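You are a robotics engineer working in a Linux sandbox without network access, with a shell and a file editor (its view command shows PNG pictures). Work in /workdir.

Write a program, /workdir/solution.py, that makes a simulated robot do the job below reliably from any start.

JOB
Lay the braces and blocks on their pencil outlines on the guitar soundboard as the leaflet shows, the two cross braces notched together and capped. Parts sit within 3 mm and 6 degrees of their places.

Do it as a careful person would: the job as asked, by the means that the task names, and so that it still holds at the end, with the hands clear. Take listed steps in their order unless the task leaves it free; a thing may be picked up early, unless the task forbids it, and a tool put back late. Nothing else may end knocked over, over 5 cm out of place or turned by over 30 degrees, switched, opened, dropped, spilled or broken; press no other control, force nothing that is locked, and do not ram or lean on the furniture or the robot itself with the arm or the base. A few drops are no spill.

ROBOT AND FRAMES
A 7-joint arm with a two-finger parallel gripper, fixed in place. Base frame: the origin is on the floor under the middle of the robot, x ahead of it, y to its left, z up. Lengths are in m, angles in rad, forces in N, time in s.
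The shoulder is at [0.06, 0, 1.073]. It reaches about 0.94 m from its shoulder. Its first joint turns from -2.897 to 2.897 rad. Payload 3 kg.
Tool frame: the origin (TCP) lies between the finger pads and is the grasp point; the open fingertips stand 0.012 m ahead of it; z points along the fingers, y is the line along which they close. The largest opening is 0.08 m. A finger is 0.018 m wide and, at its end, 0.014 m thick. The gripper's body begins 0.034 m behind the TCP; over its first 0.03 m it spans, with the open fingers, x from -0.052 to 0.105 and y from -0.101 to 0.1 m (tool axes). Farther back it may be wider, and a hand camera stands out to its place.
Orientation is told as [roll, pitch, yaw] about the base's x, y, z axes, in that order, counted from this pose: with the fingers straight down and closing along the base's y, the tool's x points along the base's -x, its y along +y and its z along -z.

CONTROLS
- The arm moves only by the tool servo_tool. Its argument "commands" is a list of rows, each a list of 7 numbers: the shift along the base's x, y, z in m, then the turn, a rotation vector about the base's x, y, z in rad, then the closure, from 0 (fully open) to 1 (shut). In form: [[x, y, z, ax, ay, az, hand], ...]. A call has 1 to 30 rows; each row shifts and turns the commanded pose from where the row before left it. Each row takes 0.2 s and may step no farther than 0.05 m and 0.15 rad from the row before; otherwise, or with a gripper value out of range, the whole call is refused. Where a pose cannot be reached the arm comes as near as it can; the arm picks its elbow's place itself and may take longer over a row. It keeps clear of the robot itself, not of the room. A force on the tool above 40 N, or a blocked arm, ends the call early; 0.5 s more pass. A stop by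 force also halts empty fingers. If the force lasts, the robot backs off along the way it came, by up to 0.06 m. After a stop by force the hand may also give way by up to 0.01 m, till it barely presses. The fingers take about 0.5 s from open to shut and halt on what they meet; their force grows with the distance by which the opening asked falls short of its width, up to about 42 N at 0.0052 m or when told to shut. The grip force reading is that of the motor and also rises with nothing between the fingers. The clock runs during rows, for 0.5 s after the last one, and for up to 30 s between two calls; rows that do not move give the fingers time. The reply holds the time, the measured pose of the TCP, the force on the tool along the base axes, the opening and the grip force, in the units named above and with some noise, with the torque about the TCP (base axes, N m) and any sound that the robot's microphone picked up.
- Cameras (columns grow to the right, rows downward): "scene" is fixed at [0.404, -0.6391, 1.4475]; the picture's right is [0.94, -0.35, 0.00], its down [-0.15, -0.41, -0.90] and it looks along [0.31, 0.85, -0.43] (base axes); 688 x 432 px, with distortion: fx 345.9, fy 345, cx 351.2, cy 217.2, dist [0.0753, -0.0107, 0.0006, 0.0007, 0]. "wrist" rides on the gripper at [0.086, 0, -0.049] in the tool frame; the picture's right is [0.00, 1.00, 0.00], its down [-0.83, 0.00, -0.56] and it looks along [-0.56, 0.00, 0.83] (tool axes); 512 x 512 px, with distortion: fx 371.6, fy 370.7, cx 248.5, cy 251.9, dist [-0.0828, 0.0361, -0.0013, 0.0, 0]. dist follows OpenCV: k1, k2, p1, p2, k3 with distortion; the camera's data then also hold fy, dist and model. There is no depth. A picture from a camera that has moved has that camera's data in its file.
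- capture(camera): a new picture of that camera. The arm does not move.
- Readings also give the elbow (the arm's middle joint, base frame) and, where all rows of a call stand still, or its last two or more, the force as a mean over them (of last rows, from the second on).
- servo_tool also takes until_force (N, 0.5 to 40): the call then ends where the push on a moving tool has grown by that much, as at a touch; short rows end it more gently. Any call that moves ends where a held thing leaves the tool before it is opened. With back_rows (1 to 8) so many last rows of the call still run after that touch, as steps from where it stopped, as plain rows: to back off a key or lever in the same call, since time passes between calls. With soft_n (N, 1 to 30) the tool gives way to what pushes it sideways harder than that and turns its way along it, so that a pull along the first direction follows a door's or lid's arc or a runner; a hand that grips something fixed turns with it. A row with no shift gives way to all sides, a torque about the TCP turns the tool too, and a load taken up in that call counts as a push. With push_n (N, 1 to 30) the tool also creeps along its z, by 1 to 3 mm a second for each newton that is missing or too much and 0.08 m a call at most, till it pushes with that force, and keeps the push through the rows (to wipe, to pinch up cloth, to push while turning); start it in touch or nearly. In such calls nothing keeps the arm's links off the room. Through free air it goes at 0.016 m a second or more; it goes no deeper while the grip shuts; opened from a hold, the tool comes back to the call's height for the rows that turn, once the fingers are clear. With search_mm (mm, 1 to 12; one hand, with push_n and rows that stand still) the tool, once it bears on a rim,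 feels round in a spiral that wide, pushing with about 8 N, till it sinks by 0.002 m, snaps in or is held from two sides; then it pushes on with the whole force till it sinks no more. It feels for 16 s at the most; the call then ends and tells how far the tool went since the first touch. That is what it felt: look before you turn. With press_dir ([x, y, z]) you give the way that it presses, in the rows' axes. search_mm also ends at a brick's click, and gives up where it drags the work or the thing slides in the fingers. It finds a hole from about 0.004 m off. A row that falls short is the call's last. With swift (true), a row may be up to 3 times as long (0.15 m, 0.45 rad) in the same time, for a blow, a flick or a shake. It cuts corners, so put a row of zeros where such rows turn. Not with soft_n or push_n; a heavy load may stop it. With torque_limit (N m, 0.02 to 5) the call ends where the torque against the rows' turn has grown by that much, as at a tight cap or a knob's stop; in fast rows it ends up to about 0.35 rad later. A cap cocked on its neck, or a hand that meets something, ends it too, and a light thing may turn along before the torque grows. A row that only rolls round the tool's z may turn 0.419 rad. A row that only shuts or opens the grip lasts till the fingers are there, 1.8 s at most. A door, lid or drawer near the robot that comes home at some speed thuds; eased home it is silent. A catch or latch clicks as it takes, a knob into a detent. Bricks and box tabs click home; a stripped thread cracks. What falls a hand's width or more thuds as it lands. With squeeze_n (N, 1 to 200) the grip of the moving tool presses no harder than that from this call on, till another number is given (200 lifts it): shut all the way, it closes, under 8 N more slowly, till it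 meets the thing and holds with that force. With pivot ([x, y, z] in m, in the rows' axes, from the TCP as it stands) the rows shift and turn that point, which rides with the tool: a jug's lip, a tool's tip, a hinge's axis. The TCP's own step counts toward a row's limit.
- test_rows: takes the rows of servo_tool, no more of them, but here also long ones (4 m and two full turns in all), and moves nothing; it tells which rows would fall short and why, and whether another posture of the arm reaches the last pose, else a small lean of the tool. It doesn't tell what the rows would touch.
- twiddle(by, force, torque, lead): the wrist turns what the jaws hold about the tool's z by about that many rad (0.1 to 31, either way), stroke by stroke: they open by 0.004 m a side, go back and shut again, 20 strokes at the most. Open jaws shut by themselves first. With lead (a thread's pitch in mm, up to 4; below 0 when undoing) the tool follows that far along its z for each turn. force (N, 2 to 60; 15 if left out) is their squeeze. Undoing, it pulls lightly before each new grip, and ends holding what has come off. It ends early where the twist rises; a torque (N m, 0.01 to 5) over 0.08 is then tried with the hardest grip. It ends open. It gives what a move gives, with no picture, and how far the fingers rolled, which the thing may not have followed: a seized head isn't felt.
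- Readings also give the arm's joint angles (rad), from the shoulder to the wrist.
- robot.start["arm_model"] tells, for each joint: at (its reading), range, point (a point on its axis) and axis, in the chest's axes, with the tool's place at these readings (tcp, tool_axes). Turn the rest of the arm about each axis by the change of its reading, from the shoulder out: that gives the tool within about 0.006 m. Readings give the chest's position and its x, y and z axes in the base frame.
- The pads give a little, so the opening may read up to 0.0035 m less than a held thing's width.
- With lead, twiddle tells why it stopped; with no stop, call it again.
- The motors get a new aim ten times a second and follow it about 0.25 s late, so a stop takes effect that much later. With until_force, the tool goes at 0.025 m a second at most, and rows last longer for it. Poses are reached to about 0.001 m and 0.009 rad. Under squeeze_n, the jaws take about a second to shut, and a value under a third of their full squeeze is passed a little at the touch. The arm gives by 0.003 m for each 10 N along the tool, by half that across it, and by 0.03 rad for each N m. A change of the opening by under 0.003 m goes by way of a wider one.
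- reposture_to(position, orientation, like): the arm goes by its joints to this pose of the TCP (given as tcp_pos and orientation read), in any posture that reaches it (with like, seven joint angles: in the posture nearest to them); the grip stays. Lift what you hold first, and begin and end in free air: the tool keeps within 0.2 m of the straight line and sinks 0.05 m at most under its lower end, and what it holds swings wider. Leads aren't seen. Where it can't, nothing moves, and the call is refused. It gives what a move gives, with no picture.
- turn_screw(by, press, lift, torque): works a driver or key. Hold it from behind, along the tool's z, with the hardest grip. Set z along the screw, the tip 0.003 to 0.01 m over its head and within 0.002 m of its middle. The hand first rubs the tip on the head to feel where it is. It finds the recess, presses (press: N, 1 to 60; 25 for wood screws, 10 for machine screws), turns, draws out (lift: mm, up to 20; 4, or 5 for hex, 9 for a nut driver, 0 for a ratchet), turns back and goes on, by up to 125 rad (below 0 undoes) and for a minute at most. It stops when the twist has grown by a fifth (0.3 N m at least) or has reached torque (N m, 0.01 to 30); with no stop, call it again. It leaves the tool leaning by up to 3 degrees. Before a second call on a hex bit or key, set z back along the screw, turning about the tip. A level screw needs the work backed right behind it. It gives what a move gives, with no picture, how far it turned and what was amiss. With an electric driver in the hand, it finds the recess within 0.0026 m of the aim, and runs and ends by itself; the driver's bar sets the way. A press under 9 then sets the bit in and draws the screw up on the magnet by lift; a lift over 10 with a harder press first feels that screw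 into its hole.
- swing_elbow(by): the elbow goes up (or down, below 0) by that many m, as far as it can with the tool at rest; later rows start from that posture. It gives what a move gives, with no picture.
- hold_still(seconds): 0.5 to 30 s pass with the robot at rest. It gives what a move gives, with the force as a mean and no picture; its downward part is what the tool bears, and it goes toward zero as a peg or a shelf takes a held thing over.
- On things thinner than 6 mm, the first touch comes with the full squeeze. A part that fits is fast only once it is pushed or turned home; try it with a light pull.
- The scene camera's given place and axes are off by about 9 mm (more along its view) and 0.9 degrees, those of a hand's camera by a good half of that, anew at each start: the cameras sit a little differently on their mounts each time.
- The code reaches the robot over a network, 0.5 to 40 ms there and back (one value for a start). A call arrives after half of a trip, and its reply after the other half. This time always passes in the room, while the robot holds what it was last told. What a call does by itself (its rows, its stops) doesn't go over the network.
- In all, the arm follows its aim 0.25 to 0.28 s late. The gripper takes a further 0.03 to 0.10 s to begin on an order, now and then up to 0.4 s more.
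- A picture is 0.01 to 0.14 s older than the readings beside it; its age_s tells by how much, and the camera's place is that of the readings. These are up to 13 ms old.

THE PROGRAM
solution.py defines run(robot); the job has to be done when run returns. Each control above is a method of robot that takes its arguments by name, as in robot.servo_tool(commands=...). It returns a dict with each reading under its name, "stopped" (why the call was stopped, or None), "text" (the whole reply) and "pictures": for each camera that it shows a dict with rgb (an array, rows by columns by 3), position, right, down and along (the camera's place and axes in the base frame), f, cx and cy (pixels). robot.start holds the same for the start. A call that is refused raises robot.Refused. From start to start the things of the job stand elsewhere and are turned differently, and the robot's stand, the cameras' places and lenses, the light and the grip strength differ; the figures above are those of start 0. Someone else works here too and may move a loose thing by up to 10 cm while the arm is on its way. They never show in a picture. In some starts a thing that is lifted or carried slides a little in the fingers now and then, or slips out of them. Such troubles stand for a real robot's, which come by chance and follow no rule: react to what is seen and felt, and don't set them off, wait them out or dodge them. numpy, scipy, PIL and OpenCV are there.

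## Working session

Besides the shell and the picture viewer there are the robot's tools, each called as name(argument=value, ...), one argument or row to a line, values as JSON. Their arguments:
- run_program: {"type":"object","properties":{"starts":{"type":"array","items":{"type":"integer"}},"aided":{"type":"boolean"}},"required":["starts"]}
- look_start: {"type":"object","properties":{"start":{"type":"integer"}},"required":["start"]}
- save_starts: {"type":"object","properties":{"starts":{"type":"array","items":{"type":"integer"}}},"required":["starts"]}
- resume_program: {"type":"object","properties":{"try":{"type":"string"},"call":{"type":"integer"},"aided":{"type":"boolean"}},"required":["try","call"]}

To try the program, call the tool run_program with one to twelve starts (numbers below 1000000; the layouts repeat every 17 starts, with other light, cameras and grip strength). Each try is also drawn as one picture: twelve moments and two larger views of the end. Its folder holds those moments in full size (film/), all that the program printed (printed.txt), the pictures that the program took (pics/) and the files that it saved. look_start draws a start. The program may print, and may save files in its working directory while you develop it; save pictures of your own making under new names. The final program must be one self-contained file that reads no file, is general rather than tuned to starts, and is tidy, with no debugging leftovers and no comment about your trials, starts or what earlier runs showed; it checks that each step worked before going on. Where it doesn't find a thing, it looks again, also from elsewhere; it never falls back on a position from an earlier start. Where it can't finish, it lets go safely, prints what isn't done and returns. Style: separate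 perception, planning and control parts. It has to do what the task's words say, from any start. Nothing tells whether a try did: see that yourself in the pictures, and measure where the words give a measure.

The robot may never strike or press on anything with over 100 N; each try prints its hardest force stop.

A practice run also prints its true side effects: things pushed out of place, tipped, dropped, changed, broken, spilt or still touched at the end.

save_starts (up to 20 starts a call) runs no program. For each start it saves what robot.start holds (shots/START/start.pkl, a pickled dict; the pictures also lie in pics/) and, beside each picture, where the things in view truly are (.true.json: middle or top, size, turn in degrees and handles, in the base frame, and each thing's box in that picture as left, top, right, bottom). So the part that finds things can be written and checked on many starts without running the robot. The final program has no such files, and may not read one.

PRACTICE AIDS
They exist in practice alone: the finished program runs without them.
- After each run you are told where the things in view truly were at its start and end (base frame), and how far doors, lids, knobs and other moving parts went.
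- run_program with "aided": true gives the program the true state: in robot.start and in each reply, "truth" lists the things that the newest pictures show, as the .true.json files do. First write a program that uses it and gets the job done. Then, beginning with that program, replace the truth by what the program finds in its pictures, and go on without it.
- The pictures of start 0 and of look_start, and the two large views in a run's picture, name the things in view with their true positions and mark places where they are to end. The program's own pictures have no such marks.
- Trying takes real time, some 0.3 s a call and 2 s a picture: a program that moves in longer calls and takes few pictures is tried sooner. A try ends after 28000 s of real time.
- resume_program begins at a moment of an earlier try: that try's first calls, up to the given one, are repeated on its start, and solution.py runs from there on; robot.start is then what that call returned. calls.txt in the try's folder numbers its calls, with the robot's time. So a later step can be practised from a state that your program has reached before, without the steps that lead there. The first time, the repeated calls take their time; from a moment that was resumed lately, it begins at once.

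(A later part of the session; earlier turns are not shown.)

```bash
cd /workdir && cat src/00_head.py src/10_drawing.py src/20_camera.py
```

```text
"""Lay the braces and blocks on their pencil outlines on a guitar soundboard.

The program has four parts: the job's drawing, perception, planning and control; the
job at the end strings them together in the leaflet's order.  Lengths are in m and angles
in rad unless a table says otherwise.  Poses are 4 x 4 matrices in the robot's base frame.
The board frame has its origin on the soundboard's face where the cross braces meet,
y toward the neck and z up.
"""
import functools
import itertools
from dataclasses import dataclass, replace

import cv2
import numpy as np
from scipy import ndimage
from scipy.spatial.transform import Rotation

MM = 0.001
UP = np.array([0.0, 0.0, 1.0])


class Trouble(Exception):
    """A step didn't go as planned."""


class FellShort(Trouble):
    """The arm didn't get to a pose."""


class Dropped(Trouble):
    """A part has slipped out of the fingers."""


# ======================================================================================
# Geometry
# ======================================================================================

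def frame(position=(0, 0, 0), axes=None):
    pose = np.eye(4)
    pose[:3, 3] = position
    if axes is not None:
        pose[:3, :3] = axes
    return pose


def shift(x=0.0, y=0.0, z=0.0):
    return frame((x, y, z))


def turn(x=0.0, y=0.0, z=0.0):
    """The pose that turns by this rotation vector."""
    return frame(axes=cv2.Rodrigues(np.array([x, y, z], float))[0])


def twist(step):
    """The pose for a shift and a rotation vector, given as six numbers."""
    return shift(*step[:3]) @ turn(*step[3:6])


def inverse(pose):
    return frame(-pose[:3, :3].T @ pose[:3, 3], pose[:3, :3].T)


def apply(pose, points):
    return np.asarray(points, float) @ pose[:3, :3].T + pose[:3, 3]


def rotation_vector(axes):
    return Rotation.from_matrix(axes[:3, :3]).as_rotvec()


def wrap(angle):
    return (angle + np.pi) % (2 * np.pi) - np.pi


def unit(vectors):
    return vectors / np.maximum(np.linalg.norm(vectors, axis=-1, keepdims=True), 1e-12)


def at_height(points, z):
    points = np.asarray(points, float)
    return np.concatenate([points, np.full(points.shape[:-1] + (1,), z)], axis=-1)


def rectangle(length, width, x=0.0, y=0.0):
    return np.array([(1, 1), (-1, 1), (-1, -1), (1, -1)]) * (length / 2, width / 2) + (x, y)


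def circle(radius, x=0.0, y=0.0):
    angles = np.linspace(0, 2 * np.pi, 32, endpoint=False)
    return np.c_[x + radius * np.cos(angles), y + radius * np.sin(angles)]


def placed_outline(pose, polygon):
    return apply(pose, at_height(polygon, 0))[:, :2]


def along_outline(polygon, spacing):
    """Evenly spaced points on a closed polygon, and its direction at each."""
    points, directions = [], []
    for a, b in zip(polygon, np.roll(polygon, -1, axis=0)):
        count = max(1, int(np.linalg.norm(b - a) / spacing))
        points.append(a + np.outer((np.arange(count) + 0.5) / count, b - a))
        directions.append(np.tile(unit(b - a), (count, 1)))
    return np.vstack(points), np.vstack(directions)


def encloses(polygon, points):
    """Which of the points (x, y) lie inside the polygon."""
    spokes = (polygon - points[..., None, :]) @ (1, 1j) + 1e-9 * (1 + 1j)
    return np.abs(np.angle(np.roll(spokes, -1, axis=-1) / spokes).sum(axis=-1)) > np.pi


def fill(image, polygon, value):
    """Paint a polygon that is given in (column, row) pixels."""
    corners = np.round(np.clip(polygon, -1e5, 1e5) * 16).astype(np.int32)
    cv2.fillPoly(image, [corners], value, shift=4)


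def robust_fit(residuals, guess, prior, scale, rounds=4):
    """Gauss-Newton with Cauchy weights; prior is each number's spread about zero."""
    values = np.array(guess, float)
    for _ in range(rounds):
        errors = residuals(values)
        slopes = np.array([(residuals(values + 1e-6 * e) - errors) / 1e-6
                           for e in np.eye(len(values))]).T
        spread = max(scale, 2 * np.median(np.abs(errors)))
        weights = 1 / (spread ** 2 + errors ** 2)
        stiffness = 1 / np.square(prior)
        values -= np.linalg.solve(slopes.T @ (slopes * weights[:, None]) + np.diag(stiffness),
                                  slopes.T @ (weights * errors) + stiffness * values)
    return values


# ======================================================================================
# The job's drawing: the parts, their places and the things that they lie among
# ======================================================================================

QUARTER_TURNS = sorted(np.round(Rotation.create_group("O").as_matrix()), key=lambda m: (-m[2, 2], -m[0, 0]))


class Shape:
    """A part's body: a side profile (x, z, in mm) of one width, or a flat plan (x, y).

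    Its origin is in the middle of the face that goes on the soundboard.  Twins are the turns
    that leave the body as it is; stances are its poses at rest on the plane z = 0 with the
    long side along x, the upright one first.
    """

    def __init__(self, name, wood, profile, depth, flat=False):
        self.name, self.wood = name, wood
        self.tone = "spruce" if wood == "spruce" else "dark"
        profile = np.array(profile, float) * MM
        depth *= MM
        count = len(profile)
        if flat:
            ends = [at_height(profile, z) for z in (0, depth)]
        else:
            ends = [at_height(profile, y)[:, [0, 2, 1]] for y in (depth / 2, -depth / 2)]
        self.corners = np.vstack(ends)
        self.size = np.ptp(self.corners, axis=0)
        self.middle = np.array([0, 0, self.size[2] / 2])
        ring = list(range(count))
        self.faces = [ring[::-1], [count + i for i in ring]]
        self.faces += [[i, (i + 1) % count, (i + 1) % count + count, i + count] for i in ring]
        self.normals = unit(np.array([
            np.cross(self.corners[f], np.roll(self.corners[f], -1, axis=0)).sum(axis=0)
            for f in self.faces]))
        self.footprint = profile if flat else rectangle(*self.size[:2])
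        sides = {edge: number for number, face in enumerate(self.faces)
                 for edge in zip(face, np.roll(face, -1))}
        self.edges = np.array([(*edge, number, sides[edge[::-1]]) for edge, number in sides.items()])
        self.twins = [twin for twin in (self.turned(axes) for axes in QUARTER_TURNS)
                      if self.distance(twin, np.eye(4)) < 0.1 * MM]
        self.stances = [np.eye(4)]
        for axes in QUARTER_TURNS:
            spans = np.abs(axes) @ self.size
            stance = shift(z=spans[2] / 2) @ frame(axes=axes) @ shift(*-self.middle)
            if (spans[0] >= spans[1] and spans[2] < 5 * spans[1]
                    and all(self.distance(stance, other) > 0.1 * MM for other in self.stances)):
                self.stances.append(stance)

    @functools.cache
    def skin(self, spacing):
        """Points all over the body's surface."""
        points = []
        for face, normal in zip(self.faces, self.normals):
            corners = self.corners[face]
            along = unit(corners[1] - corners[0])
            axes = frame(corners[0], np.array([along, np.cross(normal, along), normal]).T)
            outline = apply(inverse(axes), corners)[:, :2]
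            grid = Grid(axes, *zip(outline.min(axis=0), outline.max(axis=0)), spacing)
            points += [grid.points()[encloses(outline, grid.local(*np.indices(grid.shape)))],
                       along_outline(corners, spacing)[0], corners]
        return np.vstack(points)

    def turned(self, axes):
        return shift(*self.middle) @ frame(axes=axes) @ shift(*-self.middle)

    def distance(self, pose, other):
        """How far the body's corners in one pose are from the nearest ones in the other."""
        gaps = apply(pose, self.corners)[:, None] - apply(other, self.corners)
        return np.linalg.norm(gaps, axis=2).min(axis=1).max()


def box(name, wood, length, width, height):
    return Shape(name, wood, rectangle(length, height, y=height / 2), width)


def tapered(name, length, width, height):
    end, shoulder = length / 2, 0.3 * length
    return Shape(name, "spruce", [(-end, 0), (end, 0), (end, 2.5), (shoulder, height),
                                  (-shoulder, height), (-end, 2.5)], width)


def cross_brace(name, notch_up, only_notch=False):
    near, far = NOTCH_AT / MM - 4.2, NOTCH_AT / MM + 4.2
    under = [] if notch_up else [(near, 0), (near, 7.7), (far, 7.7), (far, 0)]
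    over = [(far, 15), (far, 7.3), (near, 7.3), (near, 15)] if notch_up else []
    if only_notch:
        return Shape(name, "spruce", [(near - 3, 0), *under, (far + 3, 0), (far + 3, 15), *over, (near - 3, 15)], 7)
    return Shape(name, "spruce", [(-150, 0), *under, (150, 0), (150, 2.5), (87, 12.8), (52, 9.8),
                                  (10, 15), *over, (-60, 15), (-113, 12.5), (-150, 2.5)], 7)


NOTCH_AT = -28 * MM
PLATE = Shape("bridge plate", "rosewood", [(-69, -16), (69, -16), (33.8, 16), (-33.8, 16)], 4, True)
FLAT = box("wide flat brace", "spruce", 168, 16, 5)
STRIP = box("soundhole strip", "spruce", 46, 10, 6)
SHORT = box("short soundhole block", "spruce", 24, 7, 9)
LOWER = cross_brace("lower cross brace", notch_up=True)
UPPER = cross_brace("upper cross brace", notch_up=False)
CAP = box("lap cap", "rosewood", 36, 7, 5)
THICK = tapered("thick upper bar", 194, 10, 16)
TONE = tapered("long tone bar", 204, 6, 12)
FINGER = tapered("finger brace", 50, 6, 10)
NECK = box("neck block", "mahogany", 52, 28, 56)
TAIL = box("tail block", "mahogany", 56, 16, 56)
BLOCKS = (NECK, TAIL)
ON_THE_LAP = (UPPER, CAP)
LOOKALIKES = [(THICK, TONE), (FINGER, STRIP)]
NOTCHES = {LOWER: cross_brace("notch", True, only_notch=True), UPPER: cross_brace("notch", False, only_notch=True)}
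RISERS = {shape: box("riser", "walnut", 0.55 * shape.size[0] / MM, 11, 8) for shape in (PLATE, FLAT, STRIP, CAP)}

# In the leaflet's order: shape, x, y, z in mm and turn in degrees, in the board frame.
PLACES = [(shape, shift(x * MM, y * MM, z * MM) @ turn(z=np.radians(angle)))
          for shape, x, y, z, angle in [
    (FLAT, 0, 146, 0, 0), (PLATE, 0, -54, 0, 0),
    (SHORT, 0, 25.6, 0, 0), (STRIP, 52, 90, 0, 90), (STRIP, -52, 90, 0, 90),
    (LOWER, 20.81, -18.74, 0, -42),
    (UPPER, -20.81, -18.74, 0, -138),
    (CAP, 0, 0, 15, -42),
    (THICK, 0, 123, 0, 0),
    (TONE, 11, -114.9, 0, -12.3), (TONE, -17, -148, 0, -15),
    (FINGER, 98, -46.5, 0, 48), (FINGER, 66.85, -18.35, 0, 48),
    (FINGER, -66.85, -18.35, 0, -48), (FINGER, -98, -46.5, 0, -48),
    (NECK, 0, 174, 0, 0), (TAIL, 0, -195, 0, 0)]]

HALF_SOUNDBOARD = np.array([
    (0, -209), (53, -205), (74, -200), (99, -190), (120, -175), (132, -160), (142, -140),
    (146, -115), (145, -90), (137, -60), (124, -30), (106, 0), (98, 20), (95, 40), (98, 60),
    (107, 90), (112, 115), (109, 140), (103, 160), (91, 175), (77, 185), (57, 190)]) * MM
SOUNDBOARD = np.vstack([HALF_SOUNDBOARD, [(0, 0.1925)], HALF_SOUNDBOARD[:0:-1] * (-1, 1)])
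SOUNDHOLE = circle(0.0385, y=0.070)
WORKBOARD = rectangle(0.315, 0.442, y=-0.009)
CLAMPS = [circle(0.012, side * x, y) for side in (1, -1) for x, y in ((0.1165, 0.14), (0.1105, -0.191))]
BENCH_FRONT = -0.204
MAT_SIZE = np.array([0.329, 0.199])
LEAFLET_WIDTH, LEAFLET_DEPTH, LEAFLET_HEIGHT, LEAFLET_SLOPE = 0.415, 0.3, 0.29, 1.8

# Heights over the soundboard's face, and that face's usual height as a first guess.
BENCH_Z, MAT_Z, RISER_Z, WORKBOARD_Z, CLAMP_Z, TRAY_Z = -0.024, -0.012, -0.004, -0.003, 0.007, 0.011
LAP_Z = 0.015
USUAL_HEIGHT = 0.76

# The robot: tool axes with the fingers down, the hand camera's usual seat, and the shoulder.
FINGERS_DOWN = frame(axes=np.diag([-1.0, 1.0, -1.0]))
CAMERA_SEAT = shift(0.086, 0, -0.049) @ turn(y=-0.598) @ turn(z=np.pi / 2)
SHOULDER = np.array([0.06, 0.0, 1.073])
FINGERTIP, FULL_OPENING = 0.012, 0.08


# ======================================================================================
# Perception: cameras, and where the soundboard lies
# ======================================================================================

class View:
    """One picture and the camera's pose; the hand camera's follows from the tool's pose."""

    def __init__(self, picture, tool=None, opening=None):
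        self.rgb, self.tool, self.opening = picture["rgb"], tool, opening
        axes = np.array([picture["right"], picture["down"], picture["along"]]).T
        self.pose = frame(picture["position"], axes) if tool is None else tool @ CAMERA_SEAT
        self.focal = np.array([picture["f"], picture.get("fy", picture["f"])])
        self.centre = np.array([picture["cx"], picture["cy"]])
        self.lens = np.array(picture.get("dist", np.zeros(5)), float)
        self.matrix = np.vstack([np.c_[np.diag(self.focal), self.centre], (0, 0, 1)])
        self.clear = np.ones(self.rgb.shape[:2], np.uint8)
        self.relief = np.zeros(self.rgb.shape[:2], np.float32)      # nothing lower than this shows in a pixel
        self.smooth, self.masks = cv2.GaussianBlur(np.float32(self.rgb), (0, 0), 0.6), {}
        if tool is not None:
            self.mask_fingers()

    def project(self, points, pose=None):
        """Pixels (column, row) of these points; what the lens can't see goes far outside."""
        pose = self.pose if pose is None else pose
        local = (np.asarray(points, float) - pose[:3, 3]) @ pose[:3, :3]
        depth = np.maximum(local[..., 2], 1e-3)
        x, y = local[..., 0] / depth, local[..., 1] / depth
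        r2 = np.minimum(x * x + y * y, 2.0)
        k1, k2, p1, p2, k3 = self.lens
        radial = 1 + r2 * (k1 + r2 * (k2 + r2 * k3))
        near = r2 < 2.0
        return np.stack([x * radial + near * (2 * p1 * x * y + p2 * (r2 + 2 * x * x)),
                         y * radial + near * (p1 * (r2 + 2 * y * y) + 2 * p2 * x * y)],
                        axis=-1) * self.focal + self.centre

    def mask_fingers(self):
        for side in (1, -1):
            inner = self.opening / 2 - 0.0005
            sections = ((0.013, 0, 0.0155), (-0.012, 0, 0.017), (-0.045, 0.002, 0.03))
            for pair in zip(sections, sections[1:]):
                corners = [(x, side * (inner + y), z) for z, *ys in pair for y in ys
                           for x in (-0.0115, 0.0115)]
                pixels = self.project(apply(self.tool, corners)).astype(np.float32)
                fill(self.clear, cv2.convexHull(pixels)[:, 0], 0)

    def shows(self, pixels):
        return sample(self.clear, pixels, cv2.INTER_NEAREST, cv2.BORDER_CONSTANT) > 0

    def brightness(self):
        return np.log(self.smooth.sum(axis=2) + 10)

    def sort_colours(self, reference):
        """Soft masks of the materials, by their colours beside that of the soundboard."""
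        red, green, blue = np.moveaxis(np.log((self.smooth + 3) / (reference + 3), dtype=np.float32), 2, 0)
        redness, warmth = red - green, green - blue
        felt = ramp(redness, -0.25, -0.4) * ramp(warmth, -0.25, -0.15)
        pale = (np.abs(redness) < 0.05) & (np.abs(warmth) < 0.06) & (green > -0.7)
        backdrop = np.zeros_like(felt)
        for patch in hulls(opened(felt > 0.5, 3), 1500) + hulls(opened(pale, 9), 1500):
            fill(backdrop, patch, 1)
        reddish = ramp(redness - np.minimum(0.7 * warmth + 0.13, 0.28), -0.01, 0.07) * ramp(redness, -0.02, 0.04)
        glossy = cv2.morphologyEx(ramp(redness, -0.04, 0) * ramp(warmth, -0.1, -0.14), cv2.MORPH_OPEN, np.ones((3, 3)))
        greyish = backdrop * ramp(redness, -0.38, -0.2) * ramp(warmth + 0.15 * redness, -0.06, -0.11)
        not_red, not_yellow = (1 - widened(opened(vivid & (green > -2.4), 2), 9)
                               for vivid in (redness > 0.68, warmth + 0.3 * green > 0.62))
        spruce = (ramp(warmth + 0.25 * np.minimum(green + 0.35, 0), 0.13, 0.23) * ramp(redness, -0.2, -0.05)
                  * ramp(redness - 0.2 * warmth, 0.24, 0.18) * ramp(green, -2.2, -1.8) * not_yellow)
        dark = (np.max([reddish, glossy, greyish], axis=0) * not_red * ramp(green, -0.25, -0.4)
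                * ramp(green, -2.8, -2.4) * ramp(warmth, -0.35, -0.28))
        fringe = widened(opened(dark > 0.7, 3), 7) * widened(felt, 7) * (1 - felt) * (1 - spruce) * (green < -0.8)
        self.masks = {"spruce": spruce, "dark": np.maximum(dark, fringe), "felt": felt,
                      "yellow": ramp(warmth, 0.25, 0.35) * ramp(redness, -0.1, 0),
                      "paper": ramp(green, -0.25, -0.1) * ramp(warmth, -0.06, -0.11)}


def widened(mask, cells):
    return cv2.dilate(mask, np.ones((cells, cells), np.uint8))


def opened(mask, cells):
    kernel = cv2.getStructuringElement(cv2.MORPH_ELLIPSE, (cells, cells))
    return cv2.morphologyEx(mask.astype(np.uint8), cv2.MORPH_OPEN, kernel)


def hulls(mask, least_area):
    """The convex outlines (column, row) of a mask's patches, the largest first."""
    contours = cv2.findContours(mask.astype(np.uint8), cv2.RETR_EXTERNAL, cv2.CHAIN_APPROX_SIMPLE)[0]
    outlines = sorted(map(cv2.convexHull, contours), key=cv2.contourArea, reverse=True)
    return [outline[:, 0] for outline in outlines if cv2.contourArea(outline) > least_area]


def ramp(values, zero, one):
    return np.clip((values - zero) / (one - zero), 0, 1)


def sample(image, pixels, method=cv2.INTER_LINEAR, border=cv2.BORDER_REPLICATE):
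    """The image's values at an array of (column, row) positions."""
    shape = pixels.shape[:-1]
    if not pixels.size:
        return np.zeros(shape + image.shape[2:], image.dtype)
    grid = np.clip(pixels, -1e4, 1e4).astype(np.float32).reshape(shape[0], -1, 2)
    return cv2.remap(image, grid, None, method, borderMode=border).reshape(shape + image.shape[2:])


class Grid:
    """Square cells over a patch of a horizontal frame; rows go with x and columns with y."""

    def __init__(self, pose, x_range, y_range, cell):
        self.pose, self.cell = pose, cell
        self.origin = np.array([x_range[0], y_range[0]])
        self.shape = tuple(int(round((high - low) / cell)) + 1 for low, high in (x_range, y_range))

    def local(self, rows, columns):
        return np.stack([rows, columns], axis=-1) * self.cell + self.origin

    def points(self, z=0.0):
        return apply(self.pose, at_height(self.local(*np.indices(self.shape)), z))

    def pixels(self, local):
        return ((np.asarray(local)[..., :2] - self.origin) / self.cell)[..., ::-1]

    def patches(self, mask, least_area):
        return [self.local(hull[:, 1], hull[:, 0]) for hull in hulls(mask, least_area / self.cell ** 2)]

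    def paint(self, image, polygon, value):
        fill(image, self.pixels(polygon), value)


def match_soundboard(view, around, reach, angles, cell):
    """Best (score, board pose) for the pale guitar shape on its dark workboard."""
    patch = Grid(np.eye(4), *zip(WORKBOARD.min(axis=0), WORKBOARD.max(axis=0)), cell)
    template = np.zeros(patch.shape, np.float32)
    patch.paint(template, SOUNDBOARD, 1)
    patch.paint(template, SOUNDHOLE, 0)
    green = np.log(view.smooth[..., 1] + 10)
    best = (-1.0, around)
    for angle in angles:
        grid = Grid(around @ turn(z=angle), *zip(WORKBOARD.min(axis=0) - reach,
                                                 WORKBOARD.max(axis=0) + reach), cell)
        pixels = view.project(grid.points())
        image = np.where(view.shows(pixels), sample(green, pixels), np.median(green))
        scores = cv2.matchTemplate(image.astype(np.float32), template, cv2.TM_CCOEFF_NORMED)
        scores[cv2.matchTemplate(image.astype(np.float32), template - template.mean(),
                                 cv2.TM_CCORR) < 0.05 * template.size] = -1
        row, column = np.unravel_index(scores.argmax(), scores.shape)
        if scores[row, column] > best[0]:
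            best = (scores[row, column], grid.pose @ shift(row * cell - reach, column * cell - reach))
    return best


def find_soundboard(view, around, reach):
    _, rough = match_soundboard(view, around, reach, np.radians(np.arange(0, 360, 10)), 0.008)
    return match_soundboard(view, rough, 0.016, np.radians(np.arange(-8, 8.1, 1)), 0.002)


def peak_offsets(response):
    """Per row: the index of the greatest value, refined by a parabola, and whether it is inside."""
    top = response.argmax(axis=1)
    inside = (top > 0) & (top < response.shape[1] - 1)
    top = np.clip(top, 1, response.shape[1] - 2)
    before, at, after = (response[np.arange(len(top)), top + i] for i in (-1, 0, 1))
    return top + np.clip((before - after) / (2 * (before + after - 2 * at) - 1e-9), -1, 1), inside


def find_marks(view, board, polygons, reach, pencil):
    """Find pencil lines, or edges that are bright on their left, near where they should be.

    Gives their points in the board frame, the pixels found and the directions across.
    """
    points, directions = (at_height(np.vstack(a), 0) for a in
                          zip(*(along_outline(p, 0.008) for p in polygons)))
    pixels = view.project(apply(board, points))
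    along = unit(view.project(apply(board, points + MM * directions)) - pixels)
    across = along[:, ::-1] * (-1, 1)
    steps = np.arange(-reach - 2, reach + 2.01, 0.25)
    line = pixels[:, None] + across[:, None] * steps[:, None]
    brightness = view.brightness()
    values = np.mean([sample(brightness, line + along[:, None] * t, cv2.INTER_CUBIC)
                      for t in (-1.5, 0, 1.5)], axis=0)
    if pencil:
        response, least = (values[:, :-16] + values[:, 16:]) / 2 - values[:, 8:-8], 0.05
    else:
        response, least = values[:, :-16] - values[:, 16:], 0.45
    index, inside = peak_offsets(response)
    good = inside & (response.max(axis=1) > least) & view.shows(line).all(axis=1)
    return points[good], (pixels + across * (index * 0.25 - reach)[:, None])[good], across[good]


def sight_board(view, board):
    """The board's pose as this one view has it, from its rim and pencil lines; None if unclear."""
    rim = [SOUNDBOARD, SOUNDHOLE[::-1]]
    outlines = [placed_outline(place, shape.footprint) for shape, place in PLACES if shape is not CAP]
    for polygons, reach, slack in ((rim, 24, 0.003), (rim, 8, 0.01), (outlines, 3, 0.05), (outlines, 1.5, 0.05)):
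        points, found, across = find_marks(view, board, polygons, reach, polygons is outlines)
        if len(points) < (30 if polygons is rim else 150):
            return None

        def residuals(step):
            return ((view.project(apply(board @ twist(step), points)) - found) * across).sum(axis=1)

        step = robust_fit(residuals, np.zeros(6), [0.02, 0.02, 0.02, slack, slack, 0.05], 0.3)
        error, board = np.median(np.abs(residuals(step))), board @ twist(step)
    return board if error < 0.3 else None


class Calibration:
    """The hand camera's true seat and the board's pose, from the pencil drawing in several views."""

    def __init__(self, views, board):
        self.seat, self.board = CAMERA_SEAT, board
        for _ in range(2):
            sightings = []
            for view in views:
                view.pose = view.tool @ self.seat
                seen = sight_board(view, self.board)
                if seen is not None:
                    sightings.append((view.tool, inverse(seen) @ view.pose))
            if len(sightings) < 4:
                raise Trouble("the soundboard's pencil lines aren't in view")

            def poses(values):
                return CAMERA_SEAT @ twist(values[:6]), board @ shift(*values[6:9]) @ turn(z=values[9])

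            def residuals(values):
                seat, trial = poses(values)
                slips = [inverse(tool) @ trial @ camera @ inverse(seat) for tool, camera in sightings]
                return np.concatenate([np.r_[slip[:3, 3], 0.2 * rotation_vector(slip)] for slip in slips])

            self.seat, self.board = poses(robust_fit(residuals, np.zeros(10), [0.05] * 10, 0.5 * MM, rounds=6))
        face = Grid(self.board, (-0.08, 0.08), (-0.17, 0), 0.004).points().reshape(-1, 3)
        self.colour = np.median(np.vstack([sample(v.smooth, v.project(face))[v.shows(v.project(face))]
                                           for v in views]), axis=0)

    def correct(self, view):
        view.pose = view.tool @ self.seat
        view.sort_colours(self.colour)
        return view
```

```bash
cd /workdir && cat src/30_parts.py src/40_bench.py
```

```text
# ======================================================================================
# Perception: the parts
# ======================================================================================

@dataclass(eq=False)
class Part:
    shape: Shape
    pose: np.ndarray
    fit: float = 0.0        # how well the pictures bear out its outline, from 0 to 1
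    seen: float = 0.0       # how many whole outlines' worth the pictures show
    sure: bool = False      # whether close views have told it from the shapes that look like it

    @property
    def middle(self):
        return apply(self.pose, self.shape.middle)

    @property
    def corners(self):
        return apply(self.pose, self.shape.corners)

    @property
    def level(self):
        """A frame in the part's middle, with z up and x along its longest level side."""
        spans = self.pose[:2, :3] * self.shape.size
        x, y = spans[:, np.linalg.norm(spans, axis=0).argmax()]
        return shift(*self.middle) @ turn(z=np.arctan2(y, x))

    @property
    def stance(self):
        """The number of the stance that it is nearest to; 0 is upright."""
        return int(np.argmax([max(round((self.pose @ twin @ inverse(stance))[2, 2], 6) for twin in self.shape.twins)
                              for stance in self.shape.stances]))

    def ray_depths(self, eye, points, margin):
        """Where the rays from eye meet the part's box (1 at the points); inf where they miss."""
        start = apply(inverse(self.pose), eye) - self.shape.middle
        steps = (points - eye) @ self.pose[:3, :3] + 1e-12
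        half = np.sign(steps) * (self.shape.size / 2 + margin)
        entry, leave = ((-half - start) / steps).max(axis=1), ((half - start) / steps).min(axis=1)
        return np.where(entry < leave, entry, np.inf)

    def silhouette(self, view, image, value):
        pixels = view.project(self.corners)
        if np.abs(pixels - view.centre).max() < 1.3 * view.focal[0]:
            for face in self.shape.faces:
                fill(image, pixels[face], value)


def visible_edges(part, view, others, spacing):
    """Sample the edges of the part's faces that look toward the camera.

    Gives points, their pixels, the outward directions in the picture, whether each is on
    the outline or a crease, and how many pixels of plain face lie beside it.
    """
    shape, eye, corners = part.shape, view.pose[:3, 3], part.corners
    normals = shape.normals @ part.pose[:3, :3].T
    anchors = corners[[face[0] for face in shape.faces]]
    facing = (normals * unit(eye - anchors)).sum(axis=1)
    first, second, own, beside = shape.edges.T
    crease = facing[beside] > 0
    keep = (facing[own] > 0) & ~(crease & ((own > beside) | ((normals[own] * normals[beside]).sum(axis=1) > 0.5)))
    lengths = np.linalg.norm(corners[second] - corners[first], axis=1)
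    counts = keep * np.ceil(lengths / spacing).astype(int)
    edge = np.repeat(np.arange(len(counts)), counts)
    share = (np.arange(len(edge)) - np.repeat(np.cumsum(counts) - counts, counts) + 1) / (counts[edge] + 1)
    along = (corners[second] - corners[first])[edge]
    points, along = corners[first][edge] + share[:, None] * along, unit(along)
    pixels = view.project(points)
    outward = unit(view.project(points + 0.1 * MM * along) - pixels)[:, ::-1] * (-1, 1)
    room = np.full(len(edge), np.inf)
    for faces, counted in ((own[edge], True), (beside[edge], crease[edge])):
        inward = np.cross(normals[faces], along)
        depth = np.abs(inward @ part.pose[:3, :3]) @ shape.size
        width = np.abs(((view.project(points + 0.1 * MM * inward) - pixels) * outward).sum(axis=1))
        room = np.where(counted, np.minimum(room, width * depth / (0.1 * MM)), room)
    good = (view.shows(pixels + 3 * outward) & view.shows(pixels - 3 * outward)
            & (sample(view.relief, pixels, cv2.INTER_NEAREST) < points[:, 2]))
    for other in others:
        depths = other.ray_depths(eye, points, 0.7 * MM)
        good &= depths > (1e6 if other.shape.tone == shape.tone else 0.99)
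    return points[good], pixels[good], outward[good], ~crease[edge][good], room[good]


def measure_edges(part, view, others, reach, sharp):
    """Search the picture across the part's edges.

    Gives the points, how far out each edge was found (pixels, nan where not) and the pixels
    per metre of motion.  The plain search follows the wood's colour; the sharp one finds the
    steepest step, also along creases.
    """
    spacing = float(np.clip(part.shape.size[0] / 40, 1.2 * MM, 3 * MM))
    points, pixels, outward, outline, room = visible_edges(part, view, others, spacing)
    keep = room > 3 if sharp else outline
    points, pixels, outward, outline = points[keep], pixels[keep], outward[keep], outline[keep]
    if not len(points):
        return points, np.zeros(0), points
    steps = np.arange(-reach - 2.5, reach + 2.6, 0.5)
    line = pixels[:, None] + outward[:, None] * steps[:, None]
    wood = ndimage.uniform_filter1d(sample(view.masks[part.shape.tone], line), 3, axis=1)
    response = wood[:, 2:-8] - wood[:, 8:-2]
    least = 0.3
    if sharp:
        colours = sample(view.smooth, line, cv2.INTER_CUBIC)
        steepness = np.linalg.norm(colours[:, 4:-6] - colours[:, 6:-4], axis=2)
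        gate = np.where(outline, response.max(axis=1) > least, True)
        response = steepness * gate[:, None] * np.where(outline[:, None], np.clip(response / least, 0, 1), 1)
        least = 5.0
    else:
        response = response * (1 - 0.3 * np.abs(steps[5:-5]) / reach)
    index, inside = peak_offsets(response)
    offsets = np.where(inside & (response.max(axis=1) > least), index * 0.5 - reach, np.nan)
    slopes = np.stack([((view.project(points + 0.1 * MM * axis) - pixels) * outward).sum(axis=1)
                       for axis in np.eye(3)], axis=1) / (0.1 * MM)
    return points, offsets, slopes


FREE = np.array([0.02, 0.02, 0.02, 0.3, 0.3, 0.3])
NO_ROLL = FREE * (1, 1, 1, 1e-4, 1, 1)
RESTING = FREE * (1, 1, 1e-4, 1e-4, 1e-4, 1)


def fit_part(part, views, others, slack, reaches, sharp=False, axes=None):
    """Move the part till its edges lie on those in the pictures.

    slack tells how freely it shifts along and turns about the axes (its level frame by
    default); reaches are the search distances in pixels, one for each round.
    """
    part = Part(part.shape, part.pose)
    others = [o for o in others if np.linalg.norm(o.middle - part.middle)
              < (o.shape.size[0] + part.shape.size[0]) / 2 + 0.07]
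    views = [v for v in views if v.shows(v.project(np.vstack([part.corners, part.middle]))).any()]
    pivot = part.level if axes is None else axes
    start, values = part.pose, np.zeros(7)
    stiffness = 1 / np.square(np.r_[slack, 0.05])
    for reach in reaches:
        found = [measure_edges(part, view, others, reach, sharp) for view in views]
        if not sum(np.isfinite(offsets).sum() for _, offsets, _ in found) > 8:
            return part
        points, offsets, slopes = (np.concatenate(a) for a in zip(*found))
        good = np.isfinite(offsets)
        points, offsets = apply(inverse(pivot), points[good]), offsets[good]
        slopes = slopes[good] @ pivot[:3, :3]
        slopes = np.c_[slopes, np.cross(points - values[:3], slopes), np.ones(len(points))]
        step = -values * (np.arange(7) == 6)
        for spread in np.maximum(np.array([0.6, 0.3, 0.15]) * reach, 0.35 if sharp else 0.7):
            errors = offsets - values[6] - slopes @ step
            weights = 1 / (spread ** 2 + errors ** 2)
            step += np.linalg.solve(slopes.T @ (slopes * weights[:, None]) + np.diag(stiffness),
                                    slopes.T @ (weights * errors) - stiffness * (values + step))
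        values += step
        part.pose = pivot @ twist(values[:6]) @ inverse(pivot) @ start
    return judge(part, views, others)


def judge(part, views, others):
    """Set how well the pictures bear out the part's outline, and how much of it they show."""
    offsets = np.concatenate([measure_edges(part, view, others, 4, False)[1] for view in views] + [[]])
    if len(offsets) > 8:
        swell = np.clip(np.median(np.nan_to_num(offsets)), -0.7, 0.7)
        part.fit = np.nan_to_num(np.exp(-np.square((offsets - swell) / 1.5))).mean()
        part.seen = len(offsets) * np.clip(part.shape.size[0] / 40, 1.2 * MM, 3 * MM) / (2 * part.shape.size[:2].sum())
    return part


def levelled(part):
    """The part's pose, turned about its middle till a face is level."""
    axes = part.pose[:3, :3]
    top = axes[:, np.abs(axes[2]).argmax()]
    return shift(*part.middle) @ turn(*np.cross(top * np.sign(top[2]), UP)) @ shift(*-part.middle) @ part.pose


def set_level(part, bench, within):
    """The part laid exactly flat on the surface under it; None if it is too far from that."""
    pose = levelled(part)
    local = apply(inverse(bench.board) @ pose, part.shape.skin(0.005))
    surfaces = set(bench.ground_at(local).tolist())
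    if part.shape in RISERS and np.isclose(max(surfaces), MAT_Z):
        surfaces.add(RISER_Z)
    if part.shape is CAP:
        surfaces.add(LAP_Z)
    drop = min((local[:, 2].min() - z for z in surfaces), key=abs)
    if max(part.shape.distance(pose, part.pose), abs(drop)) > within:
        return None
    return Part(part.shape, shift(z=-drop) @ pose, part.fit, part.seen)


def crispness(part, views, others):
    """How closely the steepest steps in the pictures follow the part's edges, from 0 to 1."""
    offsets = np.concatenate([measure_edges(part, view, others, 2.5, True)[1] for view in views] + [[]])
    return np.nan_to_num(np.exp(-np.square(offsets + 0.3))).sum() / max(len(offsets), 20)


def slid_into_place(part, views, others):
    """The part, shifted along its length if its wood is plainly seen to lie farther along."""
    length, step = part.shape.size[0], 2 * MM
    count = round(length / step)
    ends = part.shape.corners[np.abs(part.shape.corners[:, 0]) > 0.49 * length]
    spine = apply(part.pose, np.outer(np.arange(3 * count + 1) * step - 1.5 * length, (1, 0, 0)) + (0, 0, ends[:, 2].max() - MM))
    votes = np.zeros(len(spine))
    for view in views:
        pixels = view.project(spine)
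        shown = view.shows(pixels) & (sample(view.relief, pixels, cv2.INTER_NEAREST) < spine[:, 2])
        for other in others:
            shown &= other.ray_depths(view.pose[:3, 3], spine, MM) > (1e6 if other.shape.tone == part.shape.tone else 1)
        votes += shown * (2 * sample(view.masks[part.shape.tone], pixels) - 1)
    offsets = np.arange(-count, count + 1) * step
    scores = np.convolve(np.clip(votes, -1, 1), np.ones(count + 1), "valid") * step - 0.02 * np.abs(offsets)
    if part.shape.tone != "spruce" or scores.max() < scores[count] + 0.008:
        return part
    return replace(part, pose=part.pose @ shift(offsets[scores.argmax()]))


def identify(part, views, others, bench):
    """Measure a part in close views, trying each stance of each shape that it may be taken for.

    The fit of the part that is returned is its crispness.
    """
    slack = FREE if part.shape in BLOCKS else NO_ROLL
    shapes = next((group for group in LOOKALIKES if part.shape in group and not part.sure), [part.shape])
    rough = slid_into_place(fit_part(part, views, others, slack, (14, 10, 6)), views, others)
    upright = min((rough.pose @ part.shape.turned(axes) for axes in QUARTER_TURNS),
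                  key=lambda pose: np.abs(pose - rough.level)[:3, :3].sum())
    options = []
    for shape in shapes:
        for stance in shape.stances:
            guess = Part(shape, upright @ shift(*part.shape.middle) @ frame(axes=stance[:3, :3]) @ shift(*-shape.middle))
            guess = fit_part(guess, views, others, slack, (10, 6, 4))
            for start, freedom, favour in ((guess, FREE, 0), (set_level(guess, bench, 4.5 * MM), RESTING, 0.15)):
                if start:
                    option = fit_part(start, views, others, freedom, (4, 3, 2, 1.5), sharp=True)
                    option.fit = crispness(option, views, others)
                    options.append((option.fit + favour, option))
    best = max(options, key=lambda option: option[0])[1]
    if best.shape in NOTCHES and not part.sure:
        best.shape = max(NOTCHES, key=lambda shape: crispness(Part(NOTCHES[shape], best.pose), views, others))
    return best


def overhead(views, grid, name, heights, known=()):
    """For each cell: the best share of views that show this colour at one height, and that height.

    What the bench or known parts hide counts for nothing; the share is nan where no view shows the cell.
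    """
    totals = np.zeros((len(heights), *grid.shape, 2), np.float32)
    for view in views:
        hidden = np.zeros_like(view.clear)
        for part in known:
            part.silhouette(view, hidden, 1)
        clear = view.clear * (1 - widened(hidden, 5))
        layer = np.dstack([view.masks[name] * clear, clear, view.relief]).astype(np.float32)
        layer = cv2.undistort(layer, view.matrix, view.lens)
        for total, z in zip(totals, heights):
            cells = np.array([[0, grid.cell, grid.origin[0]], [grid.cell, 0, grid.origin[1]], [0, 0, z], [0, 0, 1]])
            total += cv2.warpPerspective(layer[..., :2] * (layer[..., 2:] < grid.pose[2, 3] + z),
                                         view.matrix @ (inverse(view.pose) @ grid.pose @ cells)[:3],
                                         grid.shape[::-1], flags=cv2.INTER_LINEAR | cv2.WARP_INVERSE_MAP)
    shares = np.where(totals[..., 1] > 0.9, totals[..., 0] / (totals[..., 1] + 0.2), -1)
    best = shares.max(axis=0)
    return np.where(best < 0, np.nan, best), np.array(heights)[shares.argmax(axis=0)]


def longest_bar(points):
    """The points (x, y, z) that make the longest straight bar among these."""
    best = np.zeros(len(points), bool)
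    for angle in np.radians(np.arange(0, 180, 1.5)):
        across = points[:, :2] @ (-np.sin(angle), np.cos(angle))
        counts, edges = np.histogram(across, np.arange(across.min(), across.max() + 0.004, 0.002))
        band = np.abs(across - edges[np.convolve(counts, np.ones(4))[2:len(counts) + 2].argmax()] - 0.002) < 0.01
        if band.sum() > best.sum():
            best = band
    return points[best]


def guesses(shape, points, ground, lenient):
    """Poses in which this shape could be the blob of points (in the board frame)."""
    centre = points.mean(axis=0)
    x, y = np.linalg.eigh(np.cov(points[:, :2].T))[1][:, 1]
    axes = shift(*centre[:2]) @ turn(z=np.arctan2(y, x))
    local = apply(inverse(axes), points)
    low, high = local[:, 0].min(), local[:, 0].max()
    for stance in shape.stances:
        length, width, height = np.abs(stance[:3, :3]) @ shape.size
        spare, stance = high - low - length, shift(z=-height / 2) @ stance
        if shape in BLOCKS:
            if -0.02 < spare < 0.05:
                for angle in np.radians(np.arange(0, 180, 30)):
                    yield axes @ shift(z=ground(centre[:2]) + height / 2) @ turn(z=angle) @ stance
            continue
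        if -0.012 < spare < 0.02:
            middles = [(low + high) / 2]
        elif lenient and spare > -0.6 * length:
            middles = [low + length / 2, high - length / 2]
        else:
            continue
        rise, level = np.polyfit(local[:, 0], local[:, 2], 1) if length > 0.1 else (0, centre[2])
        for middle, angle in itertools.product(middles, (0, np.pi) if shape is PLATE else (0,)):
            yield (axes @ shift(middle, 0, level + rise * middle) @ turn(y=-np.arctan(rise))
                   @ turn(z=angle) @ stance)


def find_parts(views, bench, wanted, known, least=0.4):
    """Find as many of the wanted shapes as the views show, apart from the known parts."""
    wanted, found, grid = list(wanted), [], bench.search_grid
    for lenient in (False, True, True):
        options = []
        for tone in {shape.tone for shape in wanted}:
            share, height = overhead(views, grid, tone, np.arange(-0.021, 0.018, 0.003), known + found)
            wood = (share > 0.68) & bench.searched()
            bridged = cv2.morphologyEx(wood.astype(np.uint8), cv2.MORPH_CLOSE, np.ones((15, 15))) > 0
            labels, count = ndimage.label(wood | bridged & np.isnan(share), np.ones((3, 3)))
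            for rows, columns in ndimage.value_indices(labels * wood, ignore_value=0).values():
                points = np.c_[grid.local(rows, columns), height[rows, columns]]
                if len(points) < 15:
                    continue
                points = longest_bar(points) if tone == "spruce" else points
                for shape in {shape for shape in wanted if shape.tone == tone}:
                    slack = FREE if shape in BLOCKS else NO_ROLL
                    for guess in guesses(shape, points, bench.ground_at, lenient):
                        part = fit_part(Part(shape, grid.pose @ guess), views, known + found, slack, (10, 6, 4))
                        if part.fit > 0.33:
                            part = fit_part(part, views, known + found, slack, (4, 3, 2), sharp=True)
                            part.fit = crispness(part, views, known + found)
                            options.append(part)
        for part in sorted(options, key=lambda p: -p.fit):
            if (part.fit > least and part.seen > 0.6 and part.shape in wanted and bench.bears(part)
                    and not any(overlap(part, other) for other in known + found)):
                wanted.remove(part.shape)
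                found.append(part)
    return found


def overlap(part, other):
    """Whether two parts claim the same room."""
    small, large = sorted((part, other), key=lambda p: p.shape.size.prod())
    spine = np.outer(np.linspace(-0.45, 0.45, 19), small.shape.size * (1, 0, 0)) + small.shape.middle
    local = apply(inverse(large.pose) @ small.pose, spine) - large.shape.middle
    return (np.abs(local) < large.shape.size / 2 + 0.001).all(axis=1).mean() > 0.3
# ======================================================================================
# Perception: the bench that the parts lie on
# ======================================================================================

def enclosing_box(points):
    """The level pose and size of the smallest rectangle round these points, long side along x."""
    centre, size, angle = cv2.minAreaRect(np.float32(points / MM))
    return (shift(*np.array(centre) * MM) @ turn(z=np.radians(angle + 90 * (size[1] > size[0]))),
            np.sort(size)[::-1] * MM)


def find_leaflet(views, grid):
    """The middle of the leaflet's foot in the board frame, x toward its back; None if unseen."""
    paper = np.nan_to_num(overhead(views, grid, "paper", [BENCH_Z])[0])
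    best, foot = 0.25, None
    for angle in np.radians(np.arange(-40, 40.1, 1)):
        turned = Grid(turn(z=angle), (0.05, 0.45), (-0.6, 0.6), 0.003)
        image = sample(paper, grid.pixels(turned.points()), border=cv2.BORDER_CONSTANT)
        band = cv2.blur(image, (round(LEAFLET_WIDTH / turned.cell), 3))
        scores = band[4:] - band[:-4]
        row, column = np.unravel_index(scores.argmax(), scores.shape)
        if scores[row, column] > best:
            best, foot = scores[row, column], turned.pose @ shift(*turned.local(row + 2, column))
    return foot


class Bench:
    """Heights of all that stays put (mats, workboard, tray, leaflet), in the board frame."""

    def __init__(self, board, views=()):
        self.board = board
        self.grid = Grid(board, (-0.45, 0.6), (-0.9, 0.9), 0.001)
        self.search_grid = Grid(board, (BENCH_FRONT - 0.03, 0.42), (-0.78, 0.78), 0.0015)
        self.ground = np.full(self.grid.shape, BENCH_Z, np.float32)
        self.mats, self.risers = [], []
        for polygon, z in [(WORKBOARD, WORKBOARD_Z), (SOUNDBOARD, 0), (SOUNDHOLE, WORKBOARD_Z),
                           *((clamp, CLAMP_Z) for clamp in CLAMPS)]:
            self.grid.paint(self.ground, polygon, z)
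        if views:
            self.add_mats(views)
            self.add_tray(views)
            self.add_leaflet(views)

    def add_mats(self, views):
        felt = overhead(views, self.search_grid, "felt", [MAT_Z])[0] > 0.5
        felt = cv2.morphologyEx(opened(felt, 5), cv2.MORPH_CLOSE, np.ones((19, 19)))
        self.mats = [enclosing_box(patch)[0] for patch in self.search_grid.patches(felt, 0.03)]
        for mat in self.mats:
            self.grid.paint(self.ground, placed_outline(mat, rectangle(*MAT_SIZE)), MAT_Z)

    def add_tray(self, views):
        yellow = overhead(views, self.search_grid, "yellow", [TRAY_Z - 0.003])[0] > 0.6
        for patch in self.search_grid.patches(opened(yellow, 25), 0.005):
            pose, size = enclosing_box(patch)
            self.grid.paint(self.ground, placed_outline(pose, rectangle(*size + 0.004)), TRAY_Z)

    def add_leaflet(self, views):
        self.leaflet = find_leaflet(views, self.search_grid)
        if self.leaflet is not None:
            for back in np.arange(-0.004, LEAFLET_HEIGHT / LEAFLET_SLOPE, 0.002):
                slab = rectangle(LEAFLET_DEPTH - back, LEAFLET_WIDTH + 0.02, x=(LEAFLET_DEPTH + back) / 2)
                self.grid.paint(self.ground, placed_outline(self.leaflet, slab), BENCH_Z + LEAFLET_SLOPE * (back + 0.008))

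    def mark_relief(self, view):
        """Tell the view where the mats and the workboard hide what lies beside them."""
        slabs = [(placed_outline(mat, rectangle(*MAT_SIZE)), MAT_Z) for mat in self.mats] + [(WORKBOARD, WORKBOARD_Z)]
        view.relief[:] = 0
        for outline, z in slabs:
            pixels = view.project(apply(self.board, at_height(along_outline(outline, 0.004)[0], z)))
            fill(view.relief, pixels, self.board[2, 3] + z - 4 * MM)

    def add_riser(self, riser):
        if not any(overlap(riser, other) for other in self.risers):
            self.risers.append(riser)
            self.grid.paint(self.ground, placed_outline(inverse(self.board) @ riser.pose, riser.shape.footprint), RISER_Z)

    def note_riser_under(self, part):
        """Enter the block under a thin part that lies raised over a mat."""
        pose = inverse(self.board) @ part.pose
        if part.shape in RISERS and pose[2, 2] > 0.999 and abs(pose[2, 3] - RISER_Z) < 0.5 * MM:
            self.add_riser(Part(RISERS[part.shape], part.pose @ shift(z=MAT_Z - RISER_Z)))

    def ground_at(self, local):
        return sample(self.ground, self.grid.pixels(np.atleast_2d(local)), cv2.INTER_NEAREST).squeeze()

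    def bears(self, part):
        """Whether the part neither sinks into the bench nor floats far over it."""
        local = apply(inverse(self.board) @ part.pose, part.shape.skin(0.01))
        clearance = local[:, 2] - self.ground_at(local)
        return np.percentile(clearance, 5) > -0.006 and clearance.min() < 0.02

    def searched(self):
        """The cells of the search grid in which a part can lie."""
        cells = self.search_grid.local(*np.indices(self.search_grid.shape))
        return self.ground_at(cells) < TRAY_Z - MM
```

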